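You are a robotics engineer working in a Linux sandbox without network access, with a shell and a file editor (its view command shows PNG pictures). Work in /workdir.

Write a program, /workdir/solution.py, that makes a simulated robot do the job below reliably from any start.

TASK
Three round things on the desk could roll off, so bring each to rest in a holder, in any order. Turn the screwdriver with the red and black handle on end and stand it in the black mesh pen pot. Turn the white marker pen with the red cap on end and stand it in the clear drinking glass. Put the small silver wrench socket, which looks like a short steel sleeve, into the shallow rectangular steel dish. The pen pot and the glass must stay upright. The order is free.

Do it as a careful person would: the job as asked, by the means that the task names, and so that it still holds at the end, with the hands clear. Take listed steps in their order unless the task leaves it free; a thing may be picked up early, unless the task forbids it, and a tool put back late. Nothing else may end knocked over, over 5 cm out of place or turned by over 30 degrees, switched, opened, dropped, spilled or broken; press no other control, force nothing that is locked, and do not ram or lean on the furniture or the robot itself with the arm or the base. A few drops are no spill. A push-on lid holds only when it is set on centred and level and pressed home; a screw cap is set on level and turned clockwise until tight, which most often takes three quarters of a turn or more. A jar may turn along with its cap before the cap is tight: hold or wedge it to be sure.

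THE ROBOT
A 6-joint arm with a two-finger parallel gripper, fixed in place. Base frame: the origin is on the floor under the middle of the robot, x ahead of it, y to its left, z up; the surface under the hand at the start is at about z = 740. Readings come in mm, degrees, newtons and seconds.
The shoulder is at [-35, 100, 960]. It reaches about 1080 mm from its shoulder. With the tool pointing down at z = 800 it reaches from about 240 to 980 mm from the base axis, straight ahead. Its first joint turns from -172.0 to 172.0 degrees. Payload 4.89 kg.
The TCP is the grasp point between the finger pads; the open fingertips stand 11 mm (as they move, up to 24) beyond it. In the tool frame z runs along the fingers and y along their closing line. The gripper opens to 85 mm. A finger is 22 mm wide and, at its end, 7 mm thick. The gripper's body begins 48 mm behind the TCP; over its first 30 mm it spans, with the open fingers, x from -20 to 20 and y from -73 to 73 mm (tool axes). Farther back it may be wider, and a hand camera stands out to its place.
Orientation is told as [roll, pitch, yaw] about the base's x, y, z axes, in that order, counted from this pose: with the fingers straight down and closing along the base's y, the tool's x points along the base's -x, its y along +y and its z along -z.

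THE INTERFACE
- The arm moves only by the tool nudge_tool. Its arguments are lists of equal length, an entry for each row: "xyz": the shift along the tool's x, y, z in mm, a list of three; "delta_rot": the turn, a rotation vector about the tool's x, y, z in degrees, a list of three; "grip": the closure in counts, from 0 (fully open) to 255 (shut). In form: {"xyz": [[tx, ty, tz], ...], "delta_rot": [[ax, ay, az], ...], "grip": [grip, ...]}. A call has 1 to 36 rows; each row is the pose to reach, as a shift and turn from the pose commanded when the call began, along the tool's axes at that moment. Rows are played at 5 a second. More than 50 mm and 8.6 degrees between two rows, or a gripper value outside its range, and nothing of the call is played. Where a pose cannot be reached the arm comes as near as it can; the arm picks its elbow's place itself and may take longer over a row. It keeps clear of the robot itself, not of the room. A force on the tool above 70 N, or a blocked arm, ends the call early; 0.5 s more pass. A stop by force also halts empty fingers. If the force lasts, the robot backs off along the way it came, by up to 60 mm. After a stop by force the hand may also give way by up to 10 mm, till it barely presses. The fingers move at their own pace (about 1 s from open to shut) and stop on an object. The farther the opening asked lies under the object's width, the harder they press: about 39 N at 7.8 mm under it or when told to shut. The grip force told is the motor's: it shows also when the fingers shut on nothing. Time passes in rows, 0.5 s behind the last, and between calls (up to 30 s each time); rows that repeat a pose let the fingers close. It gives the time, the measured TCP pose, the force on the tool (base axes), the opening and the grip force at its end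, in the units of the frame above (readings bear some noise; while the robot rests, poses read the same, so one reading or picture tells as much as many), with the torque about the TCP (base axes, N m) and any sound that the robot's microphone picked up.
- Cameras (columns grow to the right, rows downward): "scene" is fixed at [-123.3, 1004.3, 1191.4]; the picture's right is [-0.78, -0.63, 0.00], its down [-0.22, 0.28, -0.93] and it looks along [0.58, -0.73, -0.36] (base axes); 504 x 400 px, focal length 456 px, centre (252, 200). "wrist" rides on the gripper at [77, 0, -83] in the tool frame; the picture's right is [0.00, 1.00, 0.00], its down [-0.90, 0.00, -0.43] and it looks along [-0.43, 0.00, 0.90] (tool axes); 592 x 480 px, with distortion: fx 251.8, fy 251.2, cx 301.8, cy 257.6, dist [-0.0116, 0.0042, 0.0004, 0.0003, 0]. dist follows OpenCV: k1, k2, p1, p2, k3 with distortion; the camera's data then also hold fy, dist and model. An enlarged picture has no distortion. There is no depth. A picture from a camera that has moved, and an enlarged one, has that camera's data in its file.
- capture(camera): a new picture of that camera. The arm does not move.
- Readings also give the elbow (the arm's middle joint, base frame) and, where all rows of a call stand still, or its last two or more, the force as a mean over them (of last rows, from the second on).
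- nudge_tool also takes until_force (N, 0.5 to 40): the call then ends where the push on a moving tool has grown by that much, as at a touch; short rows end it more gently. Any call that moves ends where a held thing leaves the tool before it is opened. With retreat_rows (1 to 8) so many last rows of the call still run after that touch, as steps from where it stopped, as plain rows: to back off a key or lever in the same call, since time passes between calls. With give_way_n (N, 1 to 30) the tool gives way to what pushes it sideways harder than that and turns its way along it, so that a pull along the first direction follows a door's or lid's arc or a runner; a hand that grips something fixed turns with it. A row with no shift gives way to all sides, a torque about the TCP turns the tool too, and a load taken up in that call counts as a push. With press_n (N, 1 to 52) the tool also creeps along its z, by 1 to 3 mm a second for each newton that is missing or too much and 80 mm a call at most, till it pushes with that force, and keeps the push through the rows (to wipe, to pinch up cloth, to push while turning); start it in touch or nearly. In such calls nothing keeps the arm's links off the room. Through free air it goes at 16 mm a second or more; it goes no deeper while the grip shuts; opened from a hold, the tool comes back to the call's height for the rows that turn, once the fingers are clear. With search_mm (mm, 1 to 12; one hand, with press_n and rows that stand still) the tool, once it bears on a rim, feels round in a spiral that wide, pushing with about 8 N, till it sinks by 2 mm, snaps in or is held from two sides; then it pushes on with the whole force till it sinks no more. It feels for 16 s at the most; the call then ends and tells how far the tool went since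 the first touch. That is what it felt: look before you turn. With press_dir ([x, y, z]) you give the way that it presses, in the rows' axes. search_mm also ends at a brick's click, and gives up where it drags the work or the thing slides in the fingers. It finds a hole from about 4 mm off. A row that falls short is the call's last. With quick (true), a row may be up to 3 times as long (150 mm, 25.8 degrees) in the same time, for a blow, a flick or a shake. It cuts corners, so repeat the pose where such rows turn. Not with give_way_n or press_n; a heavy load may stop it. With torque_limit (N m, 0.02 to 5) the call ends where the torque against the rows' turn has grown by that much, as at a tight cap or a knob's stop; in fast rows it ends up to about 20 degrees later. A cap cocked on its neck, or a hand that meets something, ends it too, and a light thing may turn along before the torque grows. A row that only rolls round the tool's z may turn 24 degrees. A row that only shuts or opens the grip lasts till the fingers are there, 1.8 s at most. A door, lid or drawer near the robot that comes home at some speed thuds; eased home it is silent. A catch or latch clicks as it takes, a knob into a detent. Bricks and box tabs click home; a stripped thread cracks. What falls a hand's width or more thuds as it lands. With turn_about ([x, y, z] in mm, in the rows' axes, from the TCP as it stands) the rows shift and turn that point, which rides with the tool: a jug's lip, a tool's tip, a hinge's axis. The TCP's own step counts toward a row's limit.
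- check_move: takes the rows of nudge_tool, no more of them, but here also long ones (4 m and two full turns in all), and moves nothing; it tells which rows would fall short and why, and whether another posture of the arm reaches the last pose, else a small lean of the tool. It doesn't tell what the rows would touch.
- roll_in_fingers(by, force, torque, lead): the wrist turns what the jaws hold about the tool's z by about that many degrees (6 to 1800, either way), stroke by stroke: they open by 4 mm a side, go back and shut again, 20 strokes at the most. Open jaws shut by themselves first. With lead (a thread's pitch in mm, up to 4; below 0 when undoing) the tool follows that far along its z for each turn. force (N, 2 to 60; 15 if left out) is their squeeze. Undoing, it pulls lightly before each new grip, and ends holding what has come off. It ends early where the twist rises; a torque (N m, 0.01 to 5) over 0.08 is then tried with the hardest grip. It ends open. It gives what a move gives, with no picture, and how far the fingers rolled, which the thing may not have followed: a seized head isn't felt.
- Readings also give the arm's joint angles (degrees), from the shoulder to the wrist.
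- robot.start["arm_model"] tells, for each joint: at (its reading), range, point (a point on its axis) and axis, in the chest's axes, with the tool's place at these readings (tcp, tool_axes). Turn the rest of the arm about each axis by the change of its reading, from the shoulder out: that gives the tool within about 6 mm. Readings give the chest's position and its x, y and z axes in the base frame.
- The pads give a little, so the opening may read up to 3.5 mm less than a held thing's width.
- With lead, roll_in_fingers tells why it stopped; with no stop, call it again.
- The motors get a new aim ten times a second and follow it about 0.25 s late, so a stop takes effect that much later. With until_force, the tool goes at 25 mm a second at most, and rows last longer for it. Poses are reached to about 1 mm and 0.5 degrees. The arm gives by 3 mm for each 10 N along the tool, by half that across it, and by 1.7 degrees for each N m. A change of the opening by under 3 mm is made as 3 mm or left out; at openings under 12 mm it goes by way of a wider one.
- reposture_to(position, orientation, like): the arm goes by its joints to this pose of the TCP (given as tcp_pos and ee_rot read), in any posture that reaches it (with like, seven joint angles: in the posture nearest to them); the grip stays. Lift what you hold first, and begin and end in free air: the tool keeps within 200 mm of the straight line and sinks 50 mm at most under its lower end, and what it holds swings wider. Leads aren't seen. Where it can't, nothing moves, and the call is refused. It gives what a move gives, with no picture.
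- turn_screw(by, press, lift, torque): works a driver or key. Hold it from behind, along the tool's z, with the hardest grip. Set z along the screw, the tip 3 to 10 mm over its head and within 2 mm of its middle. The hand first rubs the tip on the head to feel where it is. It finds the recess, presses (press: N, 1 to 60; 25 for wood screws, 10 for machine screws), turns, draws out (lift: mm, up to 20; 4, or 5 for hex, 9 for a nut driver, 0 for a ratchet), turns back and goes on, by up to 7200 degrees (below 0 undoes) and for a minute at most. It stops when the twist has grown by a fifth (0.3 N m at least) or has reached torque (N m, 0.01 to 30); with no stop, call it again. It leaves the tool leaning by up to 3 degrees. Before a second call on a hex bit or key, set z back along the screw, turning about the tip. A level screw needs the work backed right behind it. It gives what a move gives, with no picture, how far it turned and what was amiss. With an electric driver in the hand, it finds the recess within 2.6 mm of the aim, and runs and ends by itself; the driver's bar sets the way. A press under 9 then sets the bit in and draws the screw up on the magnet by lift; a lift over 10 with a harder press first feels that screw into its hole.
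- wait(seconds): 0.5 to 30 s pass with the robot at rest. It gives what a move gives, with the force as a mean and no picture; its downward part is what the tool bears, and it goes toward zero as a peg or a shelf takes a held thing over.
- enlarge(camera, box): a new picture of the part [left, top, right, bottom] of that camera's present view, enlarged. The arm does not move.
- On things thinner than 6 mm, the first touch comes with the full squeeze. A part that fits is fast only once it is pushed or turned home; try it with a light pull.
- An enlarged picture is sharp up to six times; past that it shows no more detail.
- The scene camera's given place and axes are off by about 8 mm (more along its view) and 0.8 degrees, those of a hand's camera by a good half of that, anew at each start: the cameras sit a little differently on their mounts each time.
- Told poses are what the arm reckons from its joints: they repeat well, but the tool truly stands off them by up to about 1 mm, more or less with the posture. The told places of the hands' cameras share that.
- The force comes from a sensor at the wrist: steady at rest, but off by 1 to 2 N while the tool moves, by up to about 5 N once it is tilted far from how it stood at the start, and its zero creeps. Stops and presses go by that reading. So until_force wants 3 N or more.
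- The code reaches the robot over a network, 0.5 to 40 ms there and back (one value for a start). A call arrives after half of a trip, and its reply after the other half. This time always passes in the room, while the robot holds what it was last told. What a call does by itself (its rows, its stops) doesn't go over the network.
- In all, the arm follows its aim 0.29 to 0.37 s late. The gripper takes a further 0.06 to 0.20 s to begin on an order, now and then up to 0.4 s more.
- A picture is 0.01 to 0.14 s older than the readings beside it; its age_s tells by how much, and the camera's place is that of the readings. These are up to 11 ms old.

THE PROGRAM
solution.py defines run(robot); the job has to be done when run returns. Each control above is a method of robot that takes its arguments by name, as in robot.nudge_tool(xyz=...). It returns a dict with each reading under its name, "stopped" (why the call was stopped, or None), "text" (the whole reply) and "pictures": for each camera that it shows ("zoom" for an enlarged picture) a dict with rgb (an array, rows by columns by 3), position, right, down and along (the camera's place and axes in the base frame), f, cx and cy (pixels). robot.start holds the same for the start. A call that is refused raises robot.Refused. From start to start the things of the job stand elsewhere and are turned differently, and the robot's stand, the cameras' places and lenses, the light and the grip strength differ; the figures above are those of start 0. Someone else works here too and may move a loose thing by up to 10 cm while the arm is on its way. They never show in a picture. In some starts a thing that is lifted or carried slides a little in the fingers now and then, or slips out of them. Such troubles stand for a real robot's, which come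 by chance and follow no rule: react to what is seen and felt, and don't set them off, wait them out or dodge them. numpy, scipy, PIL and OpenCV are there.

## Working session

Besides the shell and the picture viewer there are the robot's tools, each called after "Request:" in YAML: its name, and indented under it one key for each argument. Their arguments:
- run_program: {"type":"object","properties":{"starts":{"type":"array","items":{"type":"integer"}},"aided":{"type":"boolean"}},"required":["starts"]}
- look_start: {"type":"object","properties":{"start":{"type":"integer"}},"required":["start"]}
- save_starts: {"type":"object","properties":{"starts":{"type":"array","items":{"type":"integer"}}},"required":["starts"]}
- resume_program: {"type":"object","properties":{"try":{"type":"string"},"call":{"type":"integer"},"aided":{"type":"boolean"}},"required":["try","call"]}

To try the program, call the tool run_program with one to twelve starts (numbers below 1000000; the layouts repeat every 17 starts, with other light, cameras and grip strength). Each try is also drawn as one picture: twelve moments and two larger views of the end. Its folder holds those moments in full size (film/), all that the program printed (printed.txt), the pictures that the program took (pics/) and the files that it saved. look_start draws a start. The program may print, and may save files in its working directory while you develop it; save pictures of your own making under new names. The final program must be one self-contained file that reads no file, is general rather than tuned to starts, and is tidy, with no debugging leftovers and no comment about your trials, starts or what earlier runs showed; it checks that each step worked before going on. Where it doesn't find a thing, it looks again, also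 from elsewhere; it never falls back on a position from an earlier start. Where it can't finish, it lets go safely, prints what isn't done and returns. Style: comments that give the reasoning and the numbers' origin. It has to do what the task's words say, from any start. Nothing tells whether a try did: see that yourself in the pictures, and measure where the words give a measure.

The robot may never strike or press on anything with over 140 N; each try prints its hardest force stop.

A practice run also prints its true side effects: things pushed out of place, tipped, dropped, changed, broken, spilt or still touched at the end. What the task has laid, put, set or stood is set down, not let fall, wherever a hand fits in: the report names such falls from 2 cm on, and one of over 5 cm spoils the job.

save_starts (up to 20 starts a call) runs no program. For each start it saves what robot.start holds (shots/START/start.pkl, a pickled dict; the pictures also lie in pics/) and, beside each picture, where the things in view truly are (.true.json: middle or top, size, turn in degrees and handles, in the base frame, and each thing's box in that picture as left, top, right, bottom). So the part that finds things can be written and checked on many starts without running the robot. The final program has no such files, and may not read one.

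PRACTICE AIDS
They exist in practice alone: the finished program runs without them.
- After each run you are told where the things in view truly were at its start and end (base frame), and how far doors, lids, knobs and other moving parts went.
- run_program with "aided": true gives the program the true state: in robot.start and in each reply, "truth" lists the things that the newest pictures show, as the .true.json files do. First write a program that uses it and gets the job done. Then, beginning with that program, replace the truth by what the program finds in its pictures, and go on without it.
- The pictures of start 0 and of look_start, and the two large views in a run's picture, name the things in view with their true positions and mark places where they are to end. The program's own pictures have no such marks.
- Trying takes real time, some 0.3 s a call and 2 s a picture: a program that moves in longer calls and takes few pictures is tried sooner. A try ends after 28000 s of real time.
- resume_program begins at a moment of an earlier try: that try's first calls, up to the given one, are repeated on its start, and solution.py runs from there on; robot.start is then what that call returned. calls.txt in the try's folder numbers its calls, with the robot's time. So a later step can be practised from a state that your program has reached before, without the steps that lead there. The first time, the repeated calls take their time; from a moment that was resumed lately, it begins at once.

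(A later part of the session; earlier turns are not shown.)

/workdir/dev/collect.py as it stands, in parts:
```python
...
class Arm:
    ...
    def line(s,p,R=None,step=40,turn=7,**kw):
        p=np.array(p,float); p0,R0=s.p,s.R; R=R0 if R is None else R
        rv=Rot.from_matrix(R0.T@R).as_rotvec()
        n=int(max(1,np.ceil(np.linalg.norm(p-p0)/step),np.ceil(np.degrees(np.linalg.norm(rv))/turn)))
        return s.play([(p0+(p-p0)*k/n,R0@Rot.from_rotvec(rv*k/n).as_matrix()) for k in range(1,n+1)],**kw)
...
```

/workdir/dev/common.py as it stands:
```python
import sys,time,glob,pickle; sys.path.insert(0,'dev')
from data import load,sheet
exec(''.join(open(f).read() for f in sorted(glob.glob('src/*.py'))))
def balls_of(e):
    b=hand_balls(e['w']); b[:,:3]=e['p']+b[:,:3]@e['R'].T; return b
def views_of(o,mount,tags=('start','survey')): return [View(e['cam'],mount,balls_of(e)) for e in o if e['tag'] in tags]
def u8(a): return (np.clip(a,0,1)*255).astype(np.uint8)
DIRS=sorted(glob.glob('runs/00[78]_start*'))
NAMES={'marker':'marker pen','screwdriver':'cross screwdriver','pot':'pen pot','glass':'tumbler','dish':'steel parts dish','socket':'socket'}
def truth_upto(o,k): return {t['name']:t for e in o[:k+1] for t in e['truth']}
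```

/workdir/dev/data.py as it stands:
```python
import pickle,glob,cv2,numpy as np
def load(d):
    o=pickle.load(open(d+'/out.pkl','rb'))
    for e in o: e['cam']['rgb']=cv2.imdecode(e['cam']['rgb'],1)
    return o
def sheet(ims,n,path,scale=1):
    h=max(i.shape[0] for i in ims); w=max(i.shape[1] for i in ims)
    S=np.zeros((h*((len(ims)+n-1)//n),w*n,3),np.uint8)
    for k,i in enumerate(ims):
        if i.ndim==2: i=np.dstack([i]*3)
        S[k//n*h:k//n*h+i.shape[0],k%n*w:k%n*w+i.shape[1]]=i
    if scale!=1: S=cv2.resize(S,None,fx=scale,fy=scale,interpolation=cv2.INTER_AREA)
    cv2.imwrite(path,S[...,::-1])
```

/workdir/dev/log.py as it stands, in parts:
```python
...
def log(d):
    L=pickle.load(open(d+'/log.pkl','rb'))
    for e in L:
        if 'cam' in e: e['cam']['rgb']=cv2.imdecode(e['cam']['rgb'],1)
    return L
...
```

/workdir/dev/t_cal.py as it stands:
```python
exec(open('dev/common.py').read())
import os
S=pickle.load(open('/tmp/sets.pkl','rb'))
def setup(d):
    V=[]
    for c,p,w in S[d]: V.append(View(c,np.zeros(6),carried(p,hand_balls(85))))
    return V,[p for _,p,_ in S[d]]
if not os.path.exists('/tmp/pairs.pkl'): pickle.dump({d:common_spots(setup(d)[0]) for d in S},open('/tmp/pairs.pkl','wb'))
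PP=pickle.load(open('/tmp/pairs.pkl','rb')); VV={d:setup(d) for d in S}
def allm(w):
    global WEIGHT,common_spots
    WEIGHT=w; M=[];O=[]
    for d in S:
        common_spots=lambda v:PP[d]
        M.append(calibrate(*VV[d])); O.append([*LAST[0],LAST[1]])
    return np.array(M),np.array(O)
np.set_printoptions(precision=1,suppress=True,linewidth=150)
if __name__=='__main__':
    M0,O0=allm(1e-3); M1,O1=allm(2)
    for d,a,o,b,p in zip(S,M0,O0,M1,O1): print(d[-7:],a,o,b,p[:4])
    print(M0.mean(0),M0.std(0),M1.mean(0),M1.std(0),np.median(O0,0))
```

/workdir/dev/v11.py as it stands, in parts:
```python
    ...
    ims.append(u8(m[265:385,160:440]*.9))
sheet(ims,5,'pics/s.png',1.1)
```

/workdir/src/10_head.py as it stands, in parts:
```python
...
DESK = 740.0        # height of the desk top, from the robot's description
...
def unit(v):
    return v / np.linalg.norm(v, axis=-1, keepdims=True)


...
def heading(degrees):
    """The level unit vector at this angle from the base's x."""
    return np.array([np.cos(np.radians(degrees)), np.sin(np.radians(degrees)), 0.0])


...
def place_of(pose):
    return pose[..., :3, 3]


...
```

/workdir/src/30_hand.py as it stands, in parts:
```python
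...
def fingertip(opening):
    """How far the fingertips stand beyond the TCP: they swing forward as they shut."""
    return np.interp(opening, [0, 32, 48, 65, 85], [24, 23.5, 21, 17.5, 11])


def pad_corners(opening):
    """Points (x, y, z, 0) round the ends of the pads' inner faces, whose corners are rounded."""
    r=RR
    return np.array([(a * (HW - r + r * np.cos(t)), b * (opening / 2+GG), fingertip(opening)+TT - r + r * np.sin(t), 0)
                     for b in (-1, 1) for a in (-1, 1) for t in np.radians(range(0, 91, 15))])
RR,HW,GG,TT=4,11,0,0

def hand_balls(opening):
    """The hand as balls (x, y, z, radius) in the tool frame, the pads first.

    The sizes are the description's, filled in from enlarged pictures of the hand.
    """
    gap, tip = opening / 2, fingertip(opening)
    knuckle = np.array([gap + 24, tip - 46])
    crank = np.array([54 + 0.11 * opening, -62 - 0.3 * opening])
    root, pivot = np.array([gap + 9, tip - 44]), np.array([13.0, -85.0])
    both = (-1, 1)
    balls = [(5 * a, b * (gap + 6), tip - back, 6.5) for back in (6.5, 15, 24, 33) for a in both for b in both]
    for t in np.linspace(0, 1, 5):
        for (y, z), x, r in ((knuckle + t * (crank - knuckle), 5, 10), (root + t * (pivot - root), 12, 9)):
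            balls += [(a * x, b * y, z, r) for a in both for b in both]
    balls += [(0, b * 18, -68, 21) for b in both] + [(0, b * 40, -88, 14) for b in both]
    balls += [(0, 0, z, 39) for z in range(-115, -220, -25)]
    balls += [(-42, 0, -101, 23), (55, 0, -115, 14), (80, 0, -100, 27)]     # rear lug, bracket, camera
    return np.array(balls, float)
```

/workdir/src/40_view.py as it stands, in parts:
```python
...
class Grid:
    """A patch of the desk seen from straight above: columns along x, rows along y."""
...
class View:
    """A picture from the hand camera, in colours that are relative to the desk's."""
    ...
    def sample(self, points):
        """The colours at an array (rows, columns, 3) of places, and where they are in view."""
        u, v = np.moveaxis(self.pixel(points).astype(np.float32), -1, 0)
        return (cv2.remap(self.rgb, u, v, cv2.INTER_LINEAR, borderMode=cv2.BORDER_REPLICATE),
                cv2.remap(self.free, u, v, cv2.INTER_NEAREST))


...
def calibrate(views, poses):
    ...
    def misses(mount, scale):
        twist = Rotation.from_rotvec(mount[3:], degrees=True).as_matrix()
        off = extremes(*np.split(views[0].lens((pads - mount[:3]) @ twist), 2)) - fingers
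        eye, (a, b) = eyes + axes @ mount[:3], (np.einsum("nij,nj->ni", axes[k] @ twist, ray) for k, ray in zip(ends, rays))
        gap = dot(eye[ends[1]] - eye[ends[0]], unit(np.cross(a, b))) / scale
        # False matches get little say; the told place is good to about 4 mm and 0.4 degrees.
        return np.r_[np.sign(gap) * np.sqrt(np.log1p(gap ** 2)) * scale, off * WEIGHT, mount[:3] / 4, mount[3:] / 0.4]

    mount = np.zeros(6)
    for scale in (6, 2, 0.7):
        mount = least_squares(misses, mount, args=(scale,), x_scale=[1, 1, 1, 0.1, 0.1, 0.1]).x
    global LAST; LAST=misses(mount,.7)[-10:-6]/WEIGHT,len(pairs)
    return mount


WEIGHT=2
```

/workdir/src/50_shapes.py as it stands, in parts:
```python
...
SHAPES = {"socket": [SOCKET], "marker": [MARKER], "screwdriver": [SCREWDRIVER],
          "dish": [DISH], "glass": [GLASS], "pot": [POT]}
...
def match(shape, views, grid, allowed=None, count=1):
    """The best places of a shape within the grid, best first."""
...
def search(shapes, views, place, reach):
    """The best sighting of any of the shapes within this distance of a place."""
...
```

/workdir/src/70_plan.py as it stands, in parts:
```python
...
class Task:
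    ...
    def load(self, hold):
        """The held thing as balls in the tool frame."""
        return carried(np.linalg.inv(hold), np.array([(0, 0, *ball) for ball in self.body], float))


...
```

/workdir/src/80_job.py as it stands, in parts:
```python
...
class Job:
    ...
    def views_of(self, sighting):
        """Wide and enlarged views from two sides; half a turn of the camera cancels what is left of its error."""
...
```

```bash
cd /workdir && cat > dev/t_cal2.py <<'E'
exec(open('dev/t_cal.py').read().split("if __name__")[0])
from multiprocessing import Pool
M0,_=allm(1e-3); M1,_=allm(2); keys=list(S)
pickle.dump(dict(zip(keys,M1)),open('dev/cal3.pkl','wb'))
def one(i):
    cv2.setNumThreads(1)
    d=keys[i]; o=load(d); T=truth_upto(o,10); out=[]
    for m in (M0[i],M1[i],M1[i]+[0,0,2,0,0,0],M1[i]-[0,0,2,0,0,0]):
        V=views_of(o,m,('survey',)); r=[]
        for n in('pot','glass','dish','socket','marker','screwdriver'):
            N=NAMES[n]; sh=SHAPES[n][0]
            g=Grid(T[N]['centre'],sh.radius+20,2.); s=match(sh,V,g,lambda xy:np.linalg.norm(xy-T[N]['centre'][:2],axis=-1)<15)[0]
            k=[i for i,e in enumerate(o) if e['tag']=='zoom '+N][0]; t=truth_upto(o,k)[N]
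            w=View(o[k-1]['cam'],m,balls_of(o[k])); v=View(o[k]['cam'],m,balls_of(o[k]),w.white)
            z=search([sh],[v],np.r_[t['centre'][:2],DESK],15); e=z.place-np.r_[t['centre'][:2],DESK]
            r.append([s.score,np.linalg.norm(s.place[:2]-T[N]['centre'][:2]),np.linalg.norm(e),e@unit((z.place-v.eye)*[1,1,0]),e@heading(t['yaw'])])
        out.append(r)
    return out
R=np.array(Pool(2).map(one,range(17)))
np.set_printoptions(precision=2)
for k in range(4): print('score',R[:,k,:,0].mean(0),'min',R[:,k,:,0].min(0),'\n  err',R[:,k,:,1].mean(0),'zoom',R[:,k,:,2].mean(0),'max',R[:,k,:,2].max(0),'\n  radial',R[:,k,:,3].mean(0),'axial',R[:,k,4:,4].mean(0))
E
python dev/t_cal2.py
```

```text
score [0.65 0.69 0.54 0.58 0.87 0.8 ] min [0.55 0.51 0.44 0.38 0.72 0.66] 
  err [3.19 2.24 2.67 2.6  1.65 3.01] zoom [3.15 3.62 2.91 2.83 3.03 3.81] max [ 9.14  8.56 15.37  6.35  5.96  7.37] 
  radial [-1.2  -1.18 -1.23 -1.22 -1.59 -2.38] axial [-0.6  -0.81]
score [0.72 0.79 0.59 0.69 0.93 0.84] min [0.64 0.7  0.5  0.59 0.88 0.79] 
  err [1.67 1.17 1.72 1.5  1.6  2.58] zoom [2.47 1.15 1.44 1.13 2.07 4.05] max [4.86 2.23 4.37 2.69 4.13 7.91] 
  radial [-1.    0.3  -0.31 -0.06 -1.33 -1.3 ] axial [-0.81 -1.83]
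score [0.71 0.77 0.57 0.67 0.92 0.83] min [0.63 0.7  0.5  0.56 0.86 0.77] 
  err [2.22 1.18 2.32 1.74 1.51 2.82] zoom [2.07 1.18 1.46 1.15 1.78 3.89] max [5.08 2.13 4.05 2.76 3.03 7.95] 
  radial [ 0.29  0.16 -0.09  0.08 -0.95 -1.1 ] axial [-0.49 -1.17]
score [0.72 0.79 0.6  0.69 0.93 0.86] min [0.64 0.68 0.52 0.61 0.9  0.8 ] 
  err [1.41 1.2  1.4  1.46 1.84 2.36] zoom [2.53 1.24 1.55 1.15 2.31 4.27] max [4.65 2.49 4.35 2.49 4.54 8.26] 
  radial [-1.35  0.37 -0.48 -0.1  -1.54 -1.53] axial [-1.18 -2.38]
```

```bash
cd /workdir && python - <<'E'
s=open('src/40_view.py').read()
s=s.replace("off * WEIGHT, mount[:3] / 4,","off * 2, mount[:3] / 5,").replace("    global LAST; LAST=misses(mount,.7)[-10:-6]/WEIGHT,len(pairs)\n","").replace("\n\nWEIGHT=2\n","\n\n").replace("about 4 mm and 0.4","about 5 mm and 0.4")
open('src/40_view.py','w').write(s)
s=open('src/30_hand.py').read()
a=s.index("def pad_corners"); b=s.index("def hand_balls")
s=s[:a]+'''def pad_corners(opening):
    """Points (x, y, z, 0) round the ends of the pads' inner faces, whose corners are rounded by 4 mm."""
    return np.array([(a * (7 + 4 * np.cos(t)), b * opening / 2, fingertip(opening) - 4 + 4 * np.sin(t), 0)
                     for b in (-1, 1) for a in (-1, 1) for t in np.radians(range(0, 91, 15))])


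'''+s[b:]
open('src/30_hand.py','w').write(s)
E
cat > dev/v12.py <<'E'
exec(open('dev/common.py').read())
C=pickle.load(open('dev/cal3.pkl','rb')); ims=[]
for n,H in(('screwdriver',(15.5,26)),('marker',(9,16))):
  for h in H:
    A=[]
    for d in DIRS:
        o=load(d); N=NAMES[n]; k=[i for i,e in enumerate(o) if e['tag']=='zoom '+N][0]; t=truth_upto(o,k)[N]
        w=View(o[k-1]['cam'],C[d],[]); v=View(o[k]['cam'],C[d],[],w.white)
        u,vv=np.meshgrid(np.arange(-115,115,1/6),np.arange(-24,24,1/6)); P=np.r_[t['centre'][:2],DESK+h]+u[...,None]*heading(t['yaw'])+vv[...,None]*heading(t['yaw']+90)
        A.append(v.sample(P)[0])
    im=u8(np.median(A,0)*.9).copy()
    for x in range(-110,111,10): cv2.line(im,((x+115)*6,0),((x+115)*6,15),(0,0,255)); cv2.putText(im,str(x),((x+115)*6-10,28),0,.4,(0,0,255))
    ims.append(im)
sheet(ims[:2]+ims[3:],1,'pics/s.png',1)
E
python dev/v12.py
```

```text
(no output)
```

View /workdir/pics/s.png

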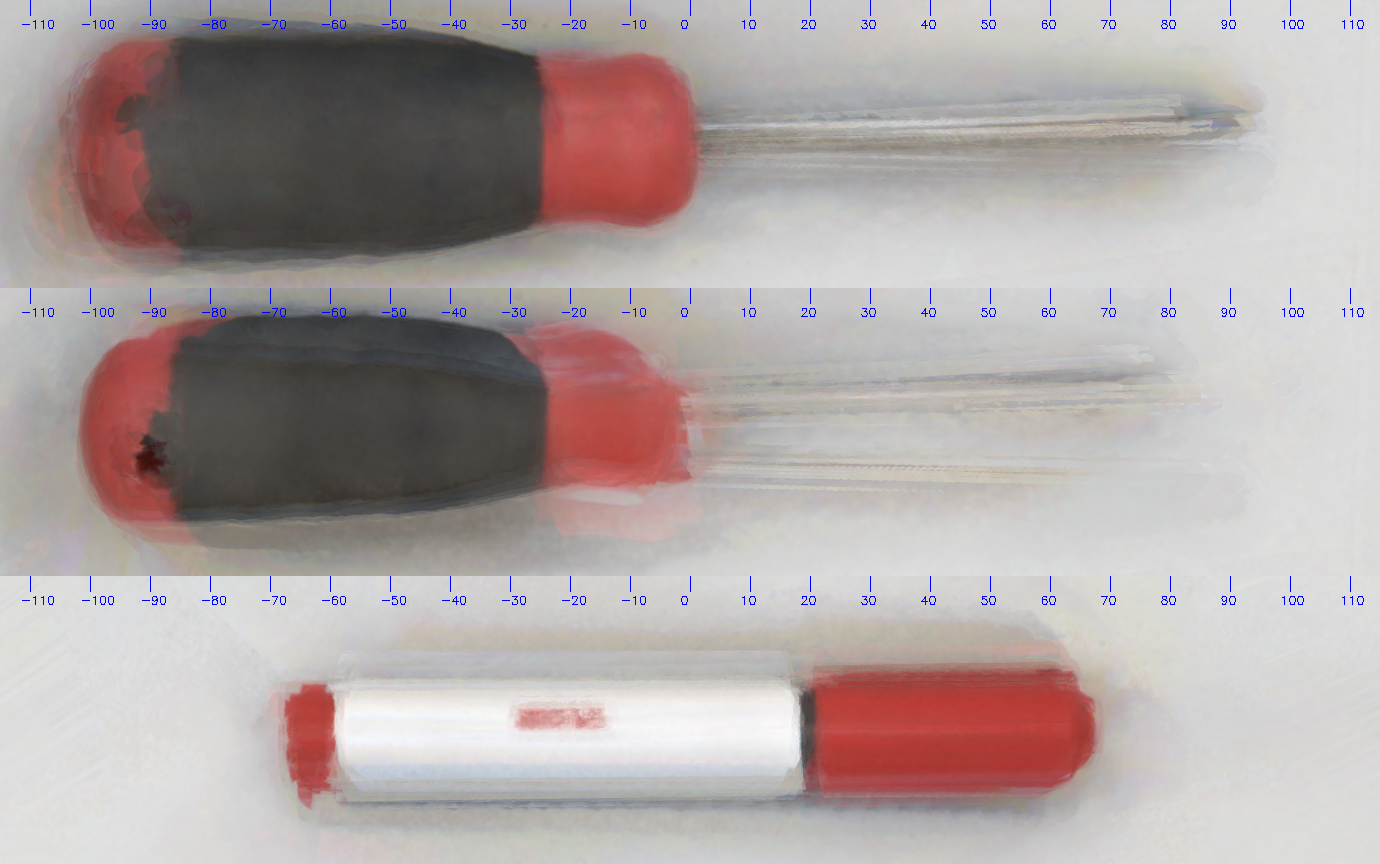

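```bash
cd /workdir && sed -i "s/for n,H in(('screwdriver',(15.5,26)),('marker',(9,16))):/for n,H in(('screwdriver',(2,6,10,14)),):/; s/np.arange(-24,24,1\/6)/np.arange(-18,18,1\/6)/; s/sheet(ims\[:2\]+ims\[3:\]/sheet(ims/" dev/v12.py && python dev/v12.py && python - <<'E'
exec(open('dev/log.py').read())
for d in ('runs/010_start0','runs/010_start13'):
  L=log(d)
  for e in L:
    if e['task']=='screwdriver' and e['hold'] is not None and e['call']=='capture':
        t=e['truth']['screwdriver']; F=e['pose']@np.linalg.inv(e['hold']); print(e['n'],t['centre'],t['yaw'],t['tilt'],t['foot_top_z'],'| mid',(F@[0,0,102,1])[:3].round(),'foot',place_of(F).round(),round(np.degrees(np.arcsin(F[2,2]))))
  print(L[-1]['truth']['screwdriver'],L[-1]['truth']['marker'])
E
```

```text
160 [842.0, 314.0, 755.0] -22.0 0 [740.0, 771.0] | mid [843. 313. 755.] foot [937. 273. 755.] 0
162 [842.0, 315.0, 771.0] -22.0 0 [755.0, 786.0] | mid [842. 314. 770.] foot [936. 274. 770.] 0
164 [583.0, 360.0, 958.0] -36.0 75 [855.0, 1061.0] | mid [582. 360. 958.] foot [602. 343. 859.] 75
168 [538.0, 397.0, 899.0] -35.0 75 [796.0, 1002.0] | mid [537. 397. 899.] foot [558. 380. 800.] 75
171 [542.0, 393.0, 845.0] -37.0 75 [742.0, 948.0] | mid [541. 392. 845.] foot [561. 375. 746.] 75
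{'name': 'cross screwdriver', 'centre': [528.0, 404.0, 844.0], 'size': [204.0, 34.0, 31.0], 'yaw': -33.0, 'tilt': 44, 'foot_top_z': [761.0, 927.0], 'handles': [[493.0, 426.0, 882.0]]} {'name': 'marker pen', 'centre': [467.0, 459.0, 811.0], 'size': [135.0, 20.0, 18.0], 'yaw': -87.0, 'tilt': 60, 'foot_top_z': [749.0, 874.0]}
194 [712.0, 158.0, 755.0] 139.0 0 [740.0, 771.0] | mid [711. 155. 756.] foot [631. 218. 756.] 0
196 [712.0, 158.0, 771.0] 139.0 0 [755.0, 786.0] | mid [711. 155. 771.] foot [631. 219. 771.] 0
199 [543.0, 338.0, 957.0] -51.0 75 [854.0, 1060.0] | mid [544. 340. 959.] foot [565. 323. 860.] 75
203 [500.0, 374.0, 898.0] -51.0 75 [795.0, 1001.0] | mid [501. 377. 899.] foot [522. 359. 801.] 75
206 [505.0, 372.0, 845.0] -50.0 75 [742.0, 948.0] | mid [506. 374. 847.] foot [527. 357. 749.] 75
{'name': 'cross screwdriver', 'centre': [493.0, 385.0, 844.0], 'size': [204.0, 34.0, 31.0], 'yaw': -44.0, 'tilt': 43, 'foot_top_z': [763.0, 925.0], 'handles': [[463.0, 414.0, 882.0]]} {'name': 'marker pen', 'centre': [466.0, 572.0, 817.0], 'size': [135.0, 20.0, 18.0], 'yaw': 15.0, 'tilt': 66, 'foot_top_z': [751.0, 883.0]}
```

View /workdir/pics/s.png

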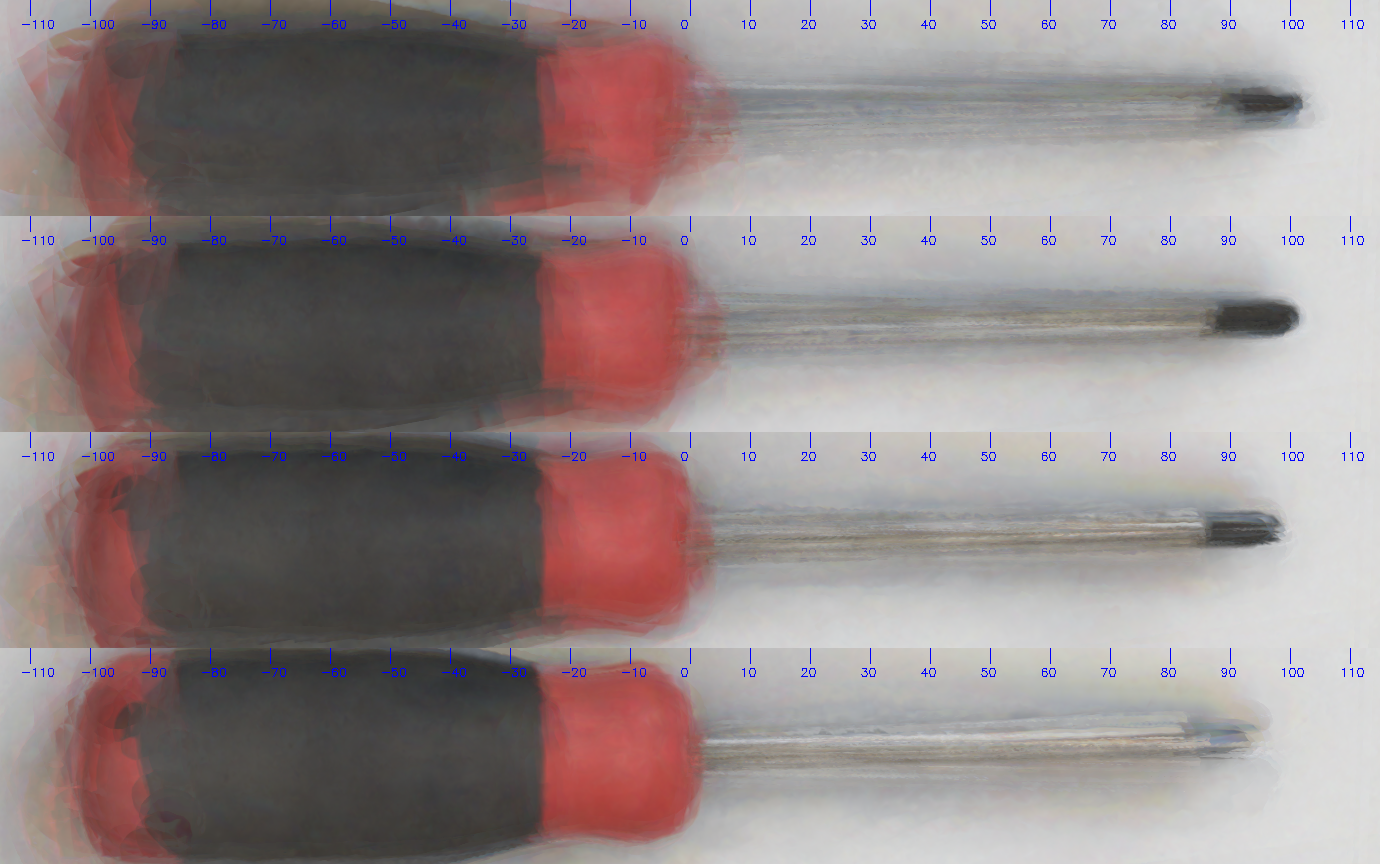

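```bash
cd /workdir; ls; wc -l src/*.py dev/*.py; cat src/10_head.py src/20_arm.py src/30_hand.py
```

```text
dev
pics
runs
shots
solution.py
src
start0
summ.py
   67 src/10_head.py
  117 src/20_arm.py
   37 src/30_hand.py
  139 src/40_view.py
  264 src/50_shapes.py
   76 src/60_desk.py
  149 src/70_plan.py
  213 src/80_job.py
   60 dev/base.py
   43 dev/cal.py
   81 dev/collect.py
   10 dev/common.py
   13 dev/data.py
   36 dev/e_edge.py
   14 dev/e_near.py
   16 dev/e_survey.py
   99 dev/exp1.py
   50 dev/hooks.py
   25 dev/log.py
   21 dev/t_cal.py
   21 dev/t_cal2.py
    7 dev/t_kin.py
   26 dev/t_plan.py
   21 dev/v1.py
   14 dev/v10.py
   11 dev/v11.py
   14 dev/v12.py
   14 dev/v2.py
   12 dev/v3.py
    6 dev/v4.py
   13 dev/v5.py
   10 dev/v6.py
   11 dev/v7.py
    9 dev/v8.py
   25 dev/v9.py
 1744 total
"""Put a socket into a dish, stand a marker in a glass and a screwdriver in a pen pot.

The hand camera sweeps the desk; the sweep also tells how the camera sits on its
mount. Each thing is looked at afresh just before it is gripped, each holder just
before it is used, and the result after every release. Hand poses are chosen for
reach and for room, against a model of the hand and a map of the desk.

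Units are mm, degrees and newtons; places are in the base frame unless told otherwise.
A pose is a 4 x 4 matrix, and most functions take whole stacks of them.
"""
from dataclasses import dataclass, replace
from itertools import combinations, product

import cv2
import numpy as np
from scipy import ndimage
from scipy.optimize import least_squares, minimize
from scipy.spatial.transform import Rotation

X, Y, UP = np.eye(3)
DESK = 740.0        # height of the desk top, from the robot's description
WORK_CENTRE, WORK_HALF = (550, 400), 600        # a square round the part of the desk that is in reach


class Setback(Exception):
    """A step did not work out, and the job has to be taken up again by looking."""


# ---------------------------------------------------------------- geometry

def unit(v):
    return v / np.linalg.norm(v, axis=-1, keepdims=True)


def dot(a, b):
    return (a * b).sum(axis=-1)


def heading(degrees):
    """The level unit vector at this angle from the base's x."""
    return np.array([np.cos(np.radians(degrees)), np.sin(np.radians(degrees)), 0.0])


def pose_of(place, axes=np.eye(3)):
    pose = np.zeros((*np.broadcast_shapes(np.shape(place)[:-1], axes.shape[:-2]), 4, 4))
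    pose[..., :3, :3], pose[..., :3, 3], pose[..., 3, 3] = axes, place, 1
    return pose


def place_of(pose):
    return pose[..., :3, 3]


def shift(x=0.0, y=0.0, z=0.0):
    return pose_of([x, y, z])


def turn(axis, degrees):
    return pose_of(np.zeros(3), Rotation.from_rotvec(np.multiply.outer(degrees, axis), degrees=True).as_matrix())


def carried(pose, balls):
    """Balls (x, y, z, radius), given in the frame of a pose, as seen from outside it."""
    centres = balls[:, :3] @ np.swapaxes(pose[..., :3, :3], -1, -2) + place_of(pose)[..., None, :]
    return np.concatenate([centres, np.broadcast_to(balls[:, 3:], (*centres.shape[:-1], 1))], axis=-1)


# ---------------------------------------------------------------- the arm

# From the robot's arm model: where the first two joint axes cross, how far the wrist
# stands beside the arm's plane, and the lengths from joint to joint and on to the TCP.
SHOULDER = np.array([60.0, 0.0, 960.0])
ASIDE, UPPER_ARM, FOREARM, LINK, TOOL = 134, 425, 392, 100, 242
# Elbow, wrist bend and roll: their ranges, less the ends where the arm is stretched,
# folded onto itself or has two wrist axes in line.
JOINTS_LOW, JOINTS_HIGH = np.array([14, 25, -172]), np.array([145, 155, 172])


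def wrist_of(place, z):
    """The wrist's centre, the normal of the arm's plane and the direction of the short wrist link."""
    centre = place - TOOL * z
    x, y, _ = np.moveaxis(centre - SHOULDER, -1, 0)
    swing = np.arctan2(y, x) - np.arcsin(ASIDE / np.maximum(np.hypot(x, y), ASIDE))
    normal = np.stack([-np.sin(swing), np.cos(swing), 0 * swing], axis=-1)
    return centre, normal, unit(np.cross(z, normal))


def joints(pose):
    """The angles of the three joints that limit this job: elbow, wrist bend and roll."""
    x, z = pose[..., :3, 0], pose[..., :3, 2]
    centre, normal, link = wrist_of(place_of(pose), z)
    span = centre - LINK * link - ASIDE * normal - SHOULDER
    elbow = np.arccos(((dot(span, span) - UPPER_ARM ** 2 - FOREARM ** 2) / (2 * UPPER_ARM * FOREARM)).clip(-1, 1))
    roll = np.arctan2(dot(np.cross(x, link), z), -dot(x, link))
    return np.degrees(np.stack([elbow, np.arccos(dot(z, normal)), roll], axis=-1))


def slack(pose):
    """How far the joints are from their nearest limits; below zero, the pose can't be taken."""
    angles = joints(pose)
    return np.minimum(angles - JOINTS_LOW, JOINTS_HIGH - angles).min(axis=-1)


def aimed(place, z, roll):
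    """The pose with the tool along z and the last joint at roll; at 0 the camera is on the arm's side."""
    x = -wrist_of(place, z)[2]
    return pose_of(place, np.stack([x, np.cross(z, x), z], axis=-1)) @ turn(UP, roll)


def between(start, goal, step=30):
    """Poses along a straight line. The roll is taken from the joint, so it never winds past its stop."""
    rolls = joints(np.array([start, goal]))[:, 2]
    length = np.linalg.norm(place_of(goal - start))
    tilt = np.degrees(np.arccos(np.clip(start[:3, 2] @ goal[:3, 2], -1, 1)))
    # The arm's own swing turns the tool as well; 6 degrees a row keeps well under the 8.6 allowed.
    rows = int(max(length / step, (np.ptp(rolls) + tilt + length / 7) / 6)) + 1
    share = np.linspace(0, 1, rows + 1)[1:]
    mixed = start + share[:, None, None] * (goal - start)
    return aimed(place_of(mixed), unit(mixed[:, :3, 2]), np.interp(share, [0, 1], rolls))


def raised(pose, height):
    """The pose lifted to at least this height over the desk, and drawn in where that is out of reach."""
    lifted = shift(z=max(0, DESK + height - pose[2, 3])) @ pose
    inward = shift(*unit((SHOULDER - place_of(pose)) * [1, 1, 0]) * 4)
    while lifted[2, 3] > pose[2, 3] and joints(lifted)[0] <= JOINTS_LOW[0]:
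        lifted = inward @ lifted
    return lifted


def arm_balls(pose):
    """The wrist housings and the forearm's end as balls; their sizes are from the scene picture."""
    z = pose[..., :3, 2]
    centre, normal, link = wrist_of(place_of(pose), z)
    joint = centre - LINK * link
    centres = np.stack([centre, joint, joint - ASIDE / 2 * normal, joint - ASIDE * normal], axis=-2)
    return np.concatenate([centres, np.full((*centres.shape[:-1], 1), 62.0)], axis=-1)


class Arm:
    """Moves in absolute poses, on top of the robot's relative rows."""

    def __init__(self, robot):
        self.robot, self.reading, self.closure = robot, robot.start, 0

    @property
    def pose(self):
        axes = Rotation.from_euler("xyz", self.reading["ee_rot"], degrees=True).as_matrix() * [-1, 1, -1]
        return pose_of(self.reading["tcp_pos"], axes)

    @property
    def opening(self):
        return self.reading["grip_width"]

    def play(self, poses, **stops):
        """Go through the poses; gives the reason if the robot stopped on the way."""
        for first in range(0, len(poses), 28):       # under half a turn in one call
            rows = np.linalg.inv(self.pose) @ poses[first:first + 28]
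            self.reading = self.robot.nudge_tool(
                xyz=place_of(rows).tolist(), grip=[self.closure] * len(rows),
                delta_rot=Rotation.from_matrix(rows[:, :3, :3]).as_rotvec(degrees=True).tolist(), **stops)
            if self.reading["stopped"]:
                return self.reading["stopped"]
        return None

    def follow(self, poses):
        stopped = self.play(poses)
        if stopped or np.linalg.norm(place_of(self.pose - poses[-1])) > 10:
            raise Setback(f"a move ended early ({stopped})")

    def go(self, goal, step=30):
        self.follow(between(self.pose, goal, step))

    def feel(self, goal, step=4):
        """Move slowly and stop at a touch, the lightest that the sensor tells; gives the way left to go."""
        self.play(between(self.pose, goal, step), until_force=4)
        return np.linalg.norm(place_of(self.pose - goal))

    def set_opening(self, opening):
        """The table holds openings that were read at these counts."""
        self.closure = int(np.interp(opening, [0, 15.1, 32.5, 48.4, 65.3, 85], [255, 210, 160, 110, 60, 0]))
        self.play(self.pose[None])


# ---------------------------------------------------------------- the hand's shape

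CAMERA = np.array([77.0, 0.0, -83.0])       # its told place in the tool frame
PADS = 16       # so many of the hand's balls are its finger pads, which may come close to the desk


def fingertip(opening):
    """How far the fingertips stand beyond the TCP: they swing forward as they shut."""
    return np.interp(opening, [0, 32, 48, 65, 85], [24, 23.5, 21, 17.5, 11])


def pad_corners(opening):
    """Points (x, y, z, 0) round the ends of the pads' inner faces, whose corners are rounded by 4 mm."""
    return np.array([(a * (7 + 4 * np.cos(t)), b * opening / 2, fingertip(opening) - 4 + 4 * np.sin(t), 0)
                     for b in (-1, 1) for a in (-1, 1) for t in np.radians(range(0, 91, 15))])


def hand_balls(opening):
    """The hand as balls (x, y, z, radius) in the tool frame, the pads first.

    The sizes are the description's, filled in from enlarged pictures of the hand.
    """
    gap, tip = opening / 2, fingertip(opening)
    knuckle = np.array([gap + 24, tip - 46])
    crank = np.array([54 + 0.11 * opening, -62 - 0.3 * opening])
    root, pivot = np.array([gap + 9, tip - 44]), np.array([13.0, -85.0])
    both = (-1, 1)
    balls = [(5 * a, b * (gap + 6), tip - back, 6.5) for back in (6.5, 15, 24, 33) for a in both for b in both]
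    for t in np.linspace(0, 1, 5):
        for (y, z), x, r in ((knuckle + t * (crank - knuckle), 5, 10), (root + t * (pivot - root), 12, 9)):
            balls += [(a * x, b * y, z, r) for a in both for b in both]
    balls += [(0, b * 18, -68, 21) for b in both] + [(0, b * 40, -88, 14) for b in both]
    balls += [(0, 0, z, 39) for z in range(-115, -220, -25)]
    balls += [(-42, 0, -101, 23), (55, 0, -115, 14), (80, 0, -100, 27)]     # rear lug, bracket, camera
    return np.array(balls, float)
```

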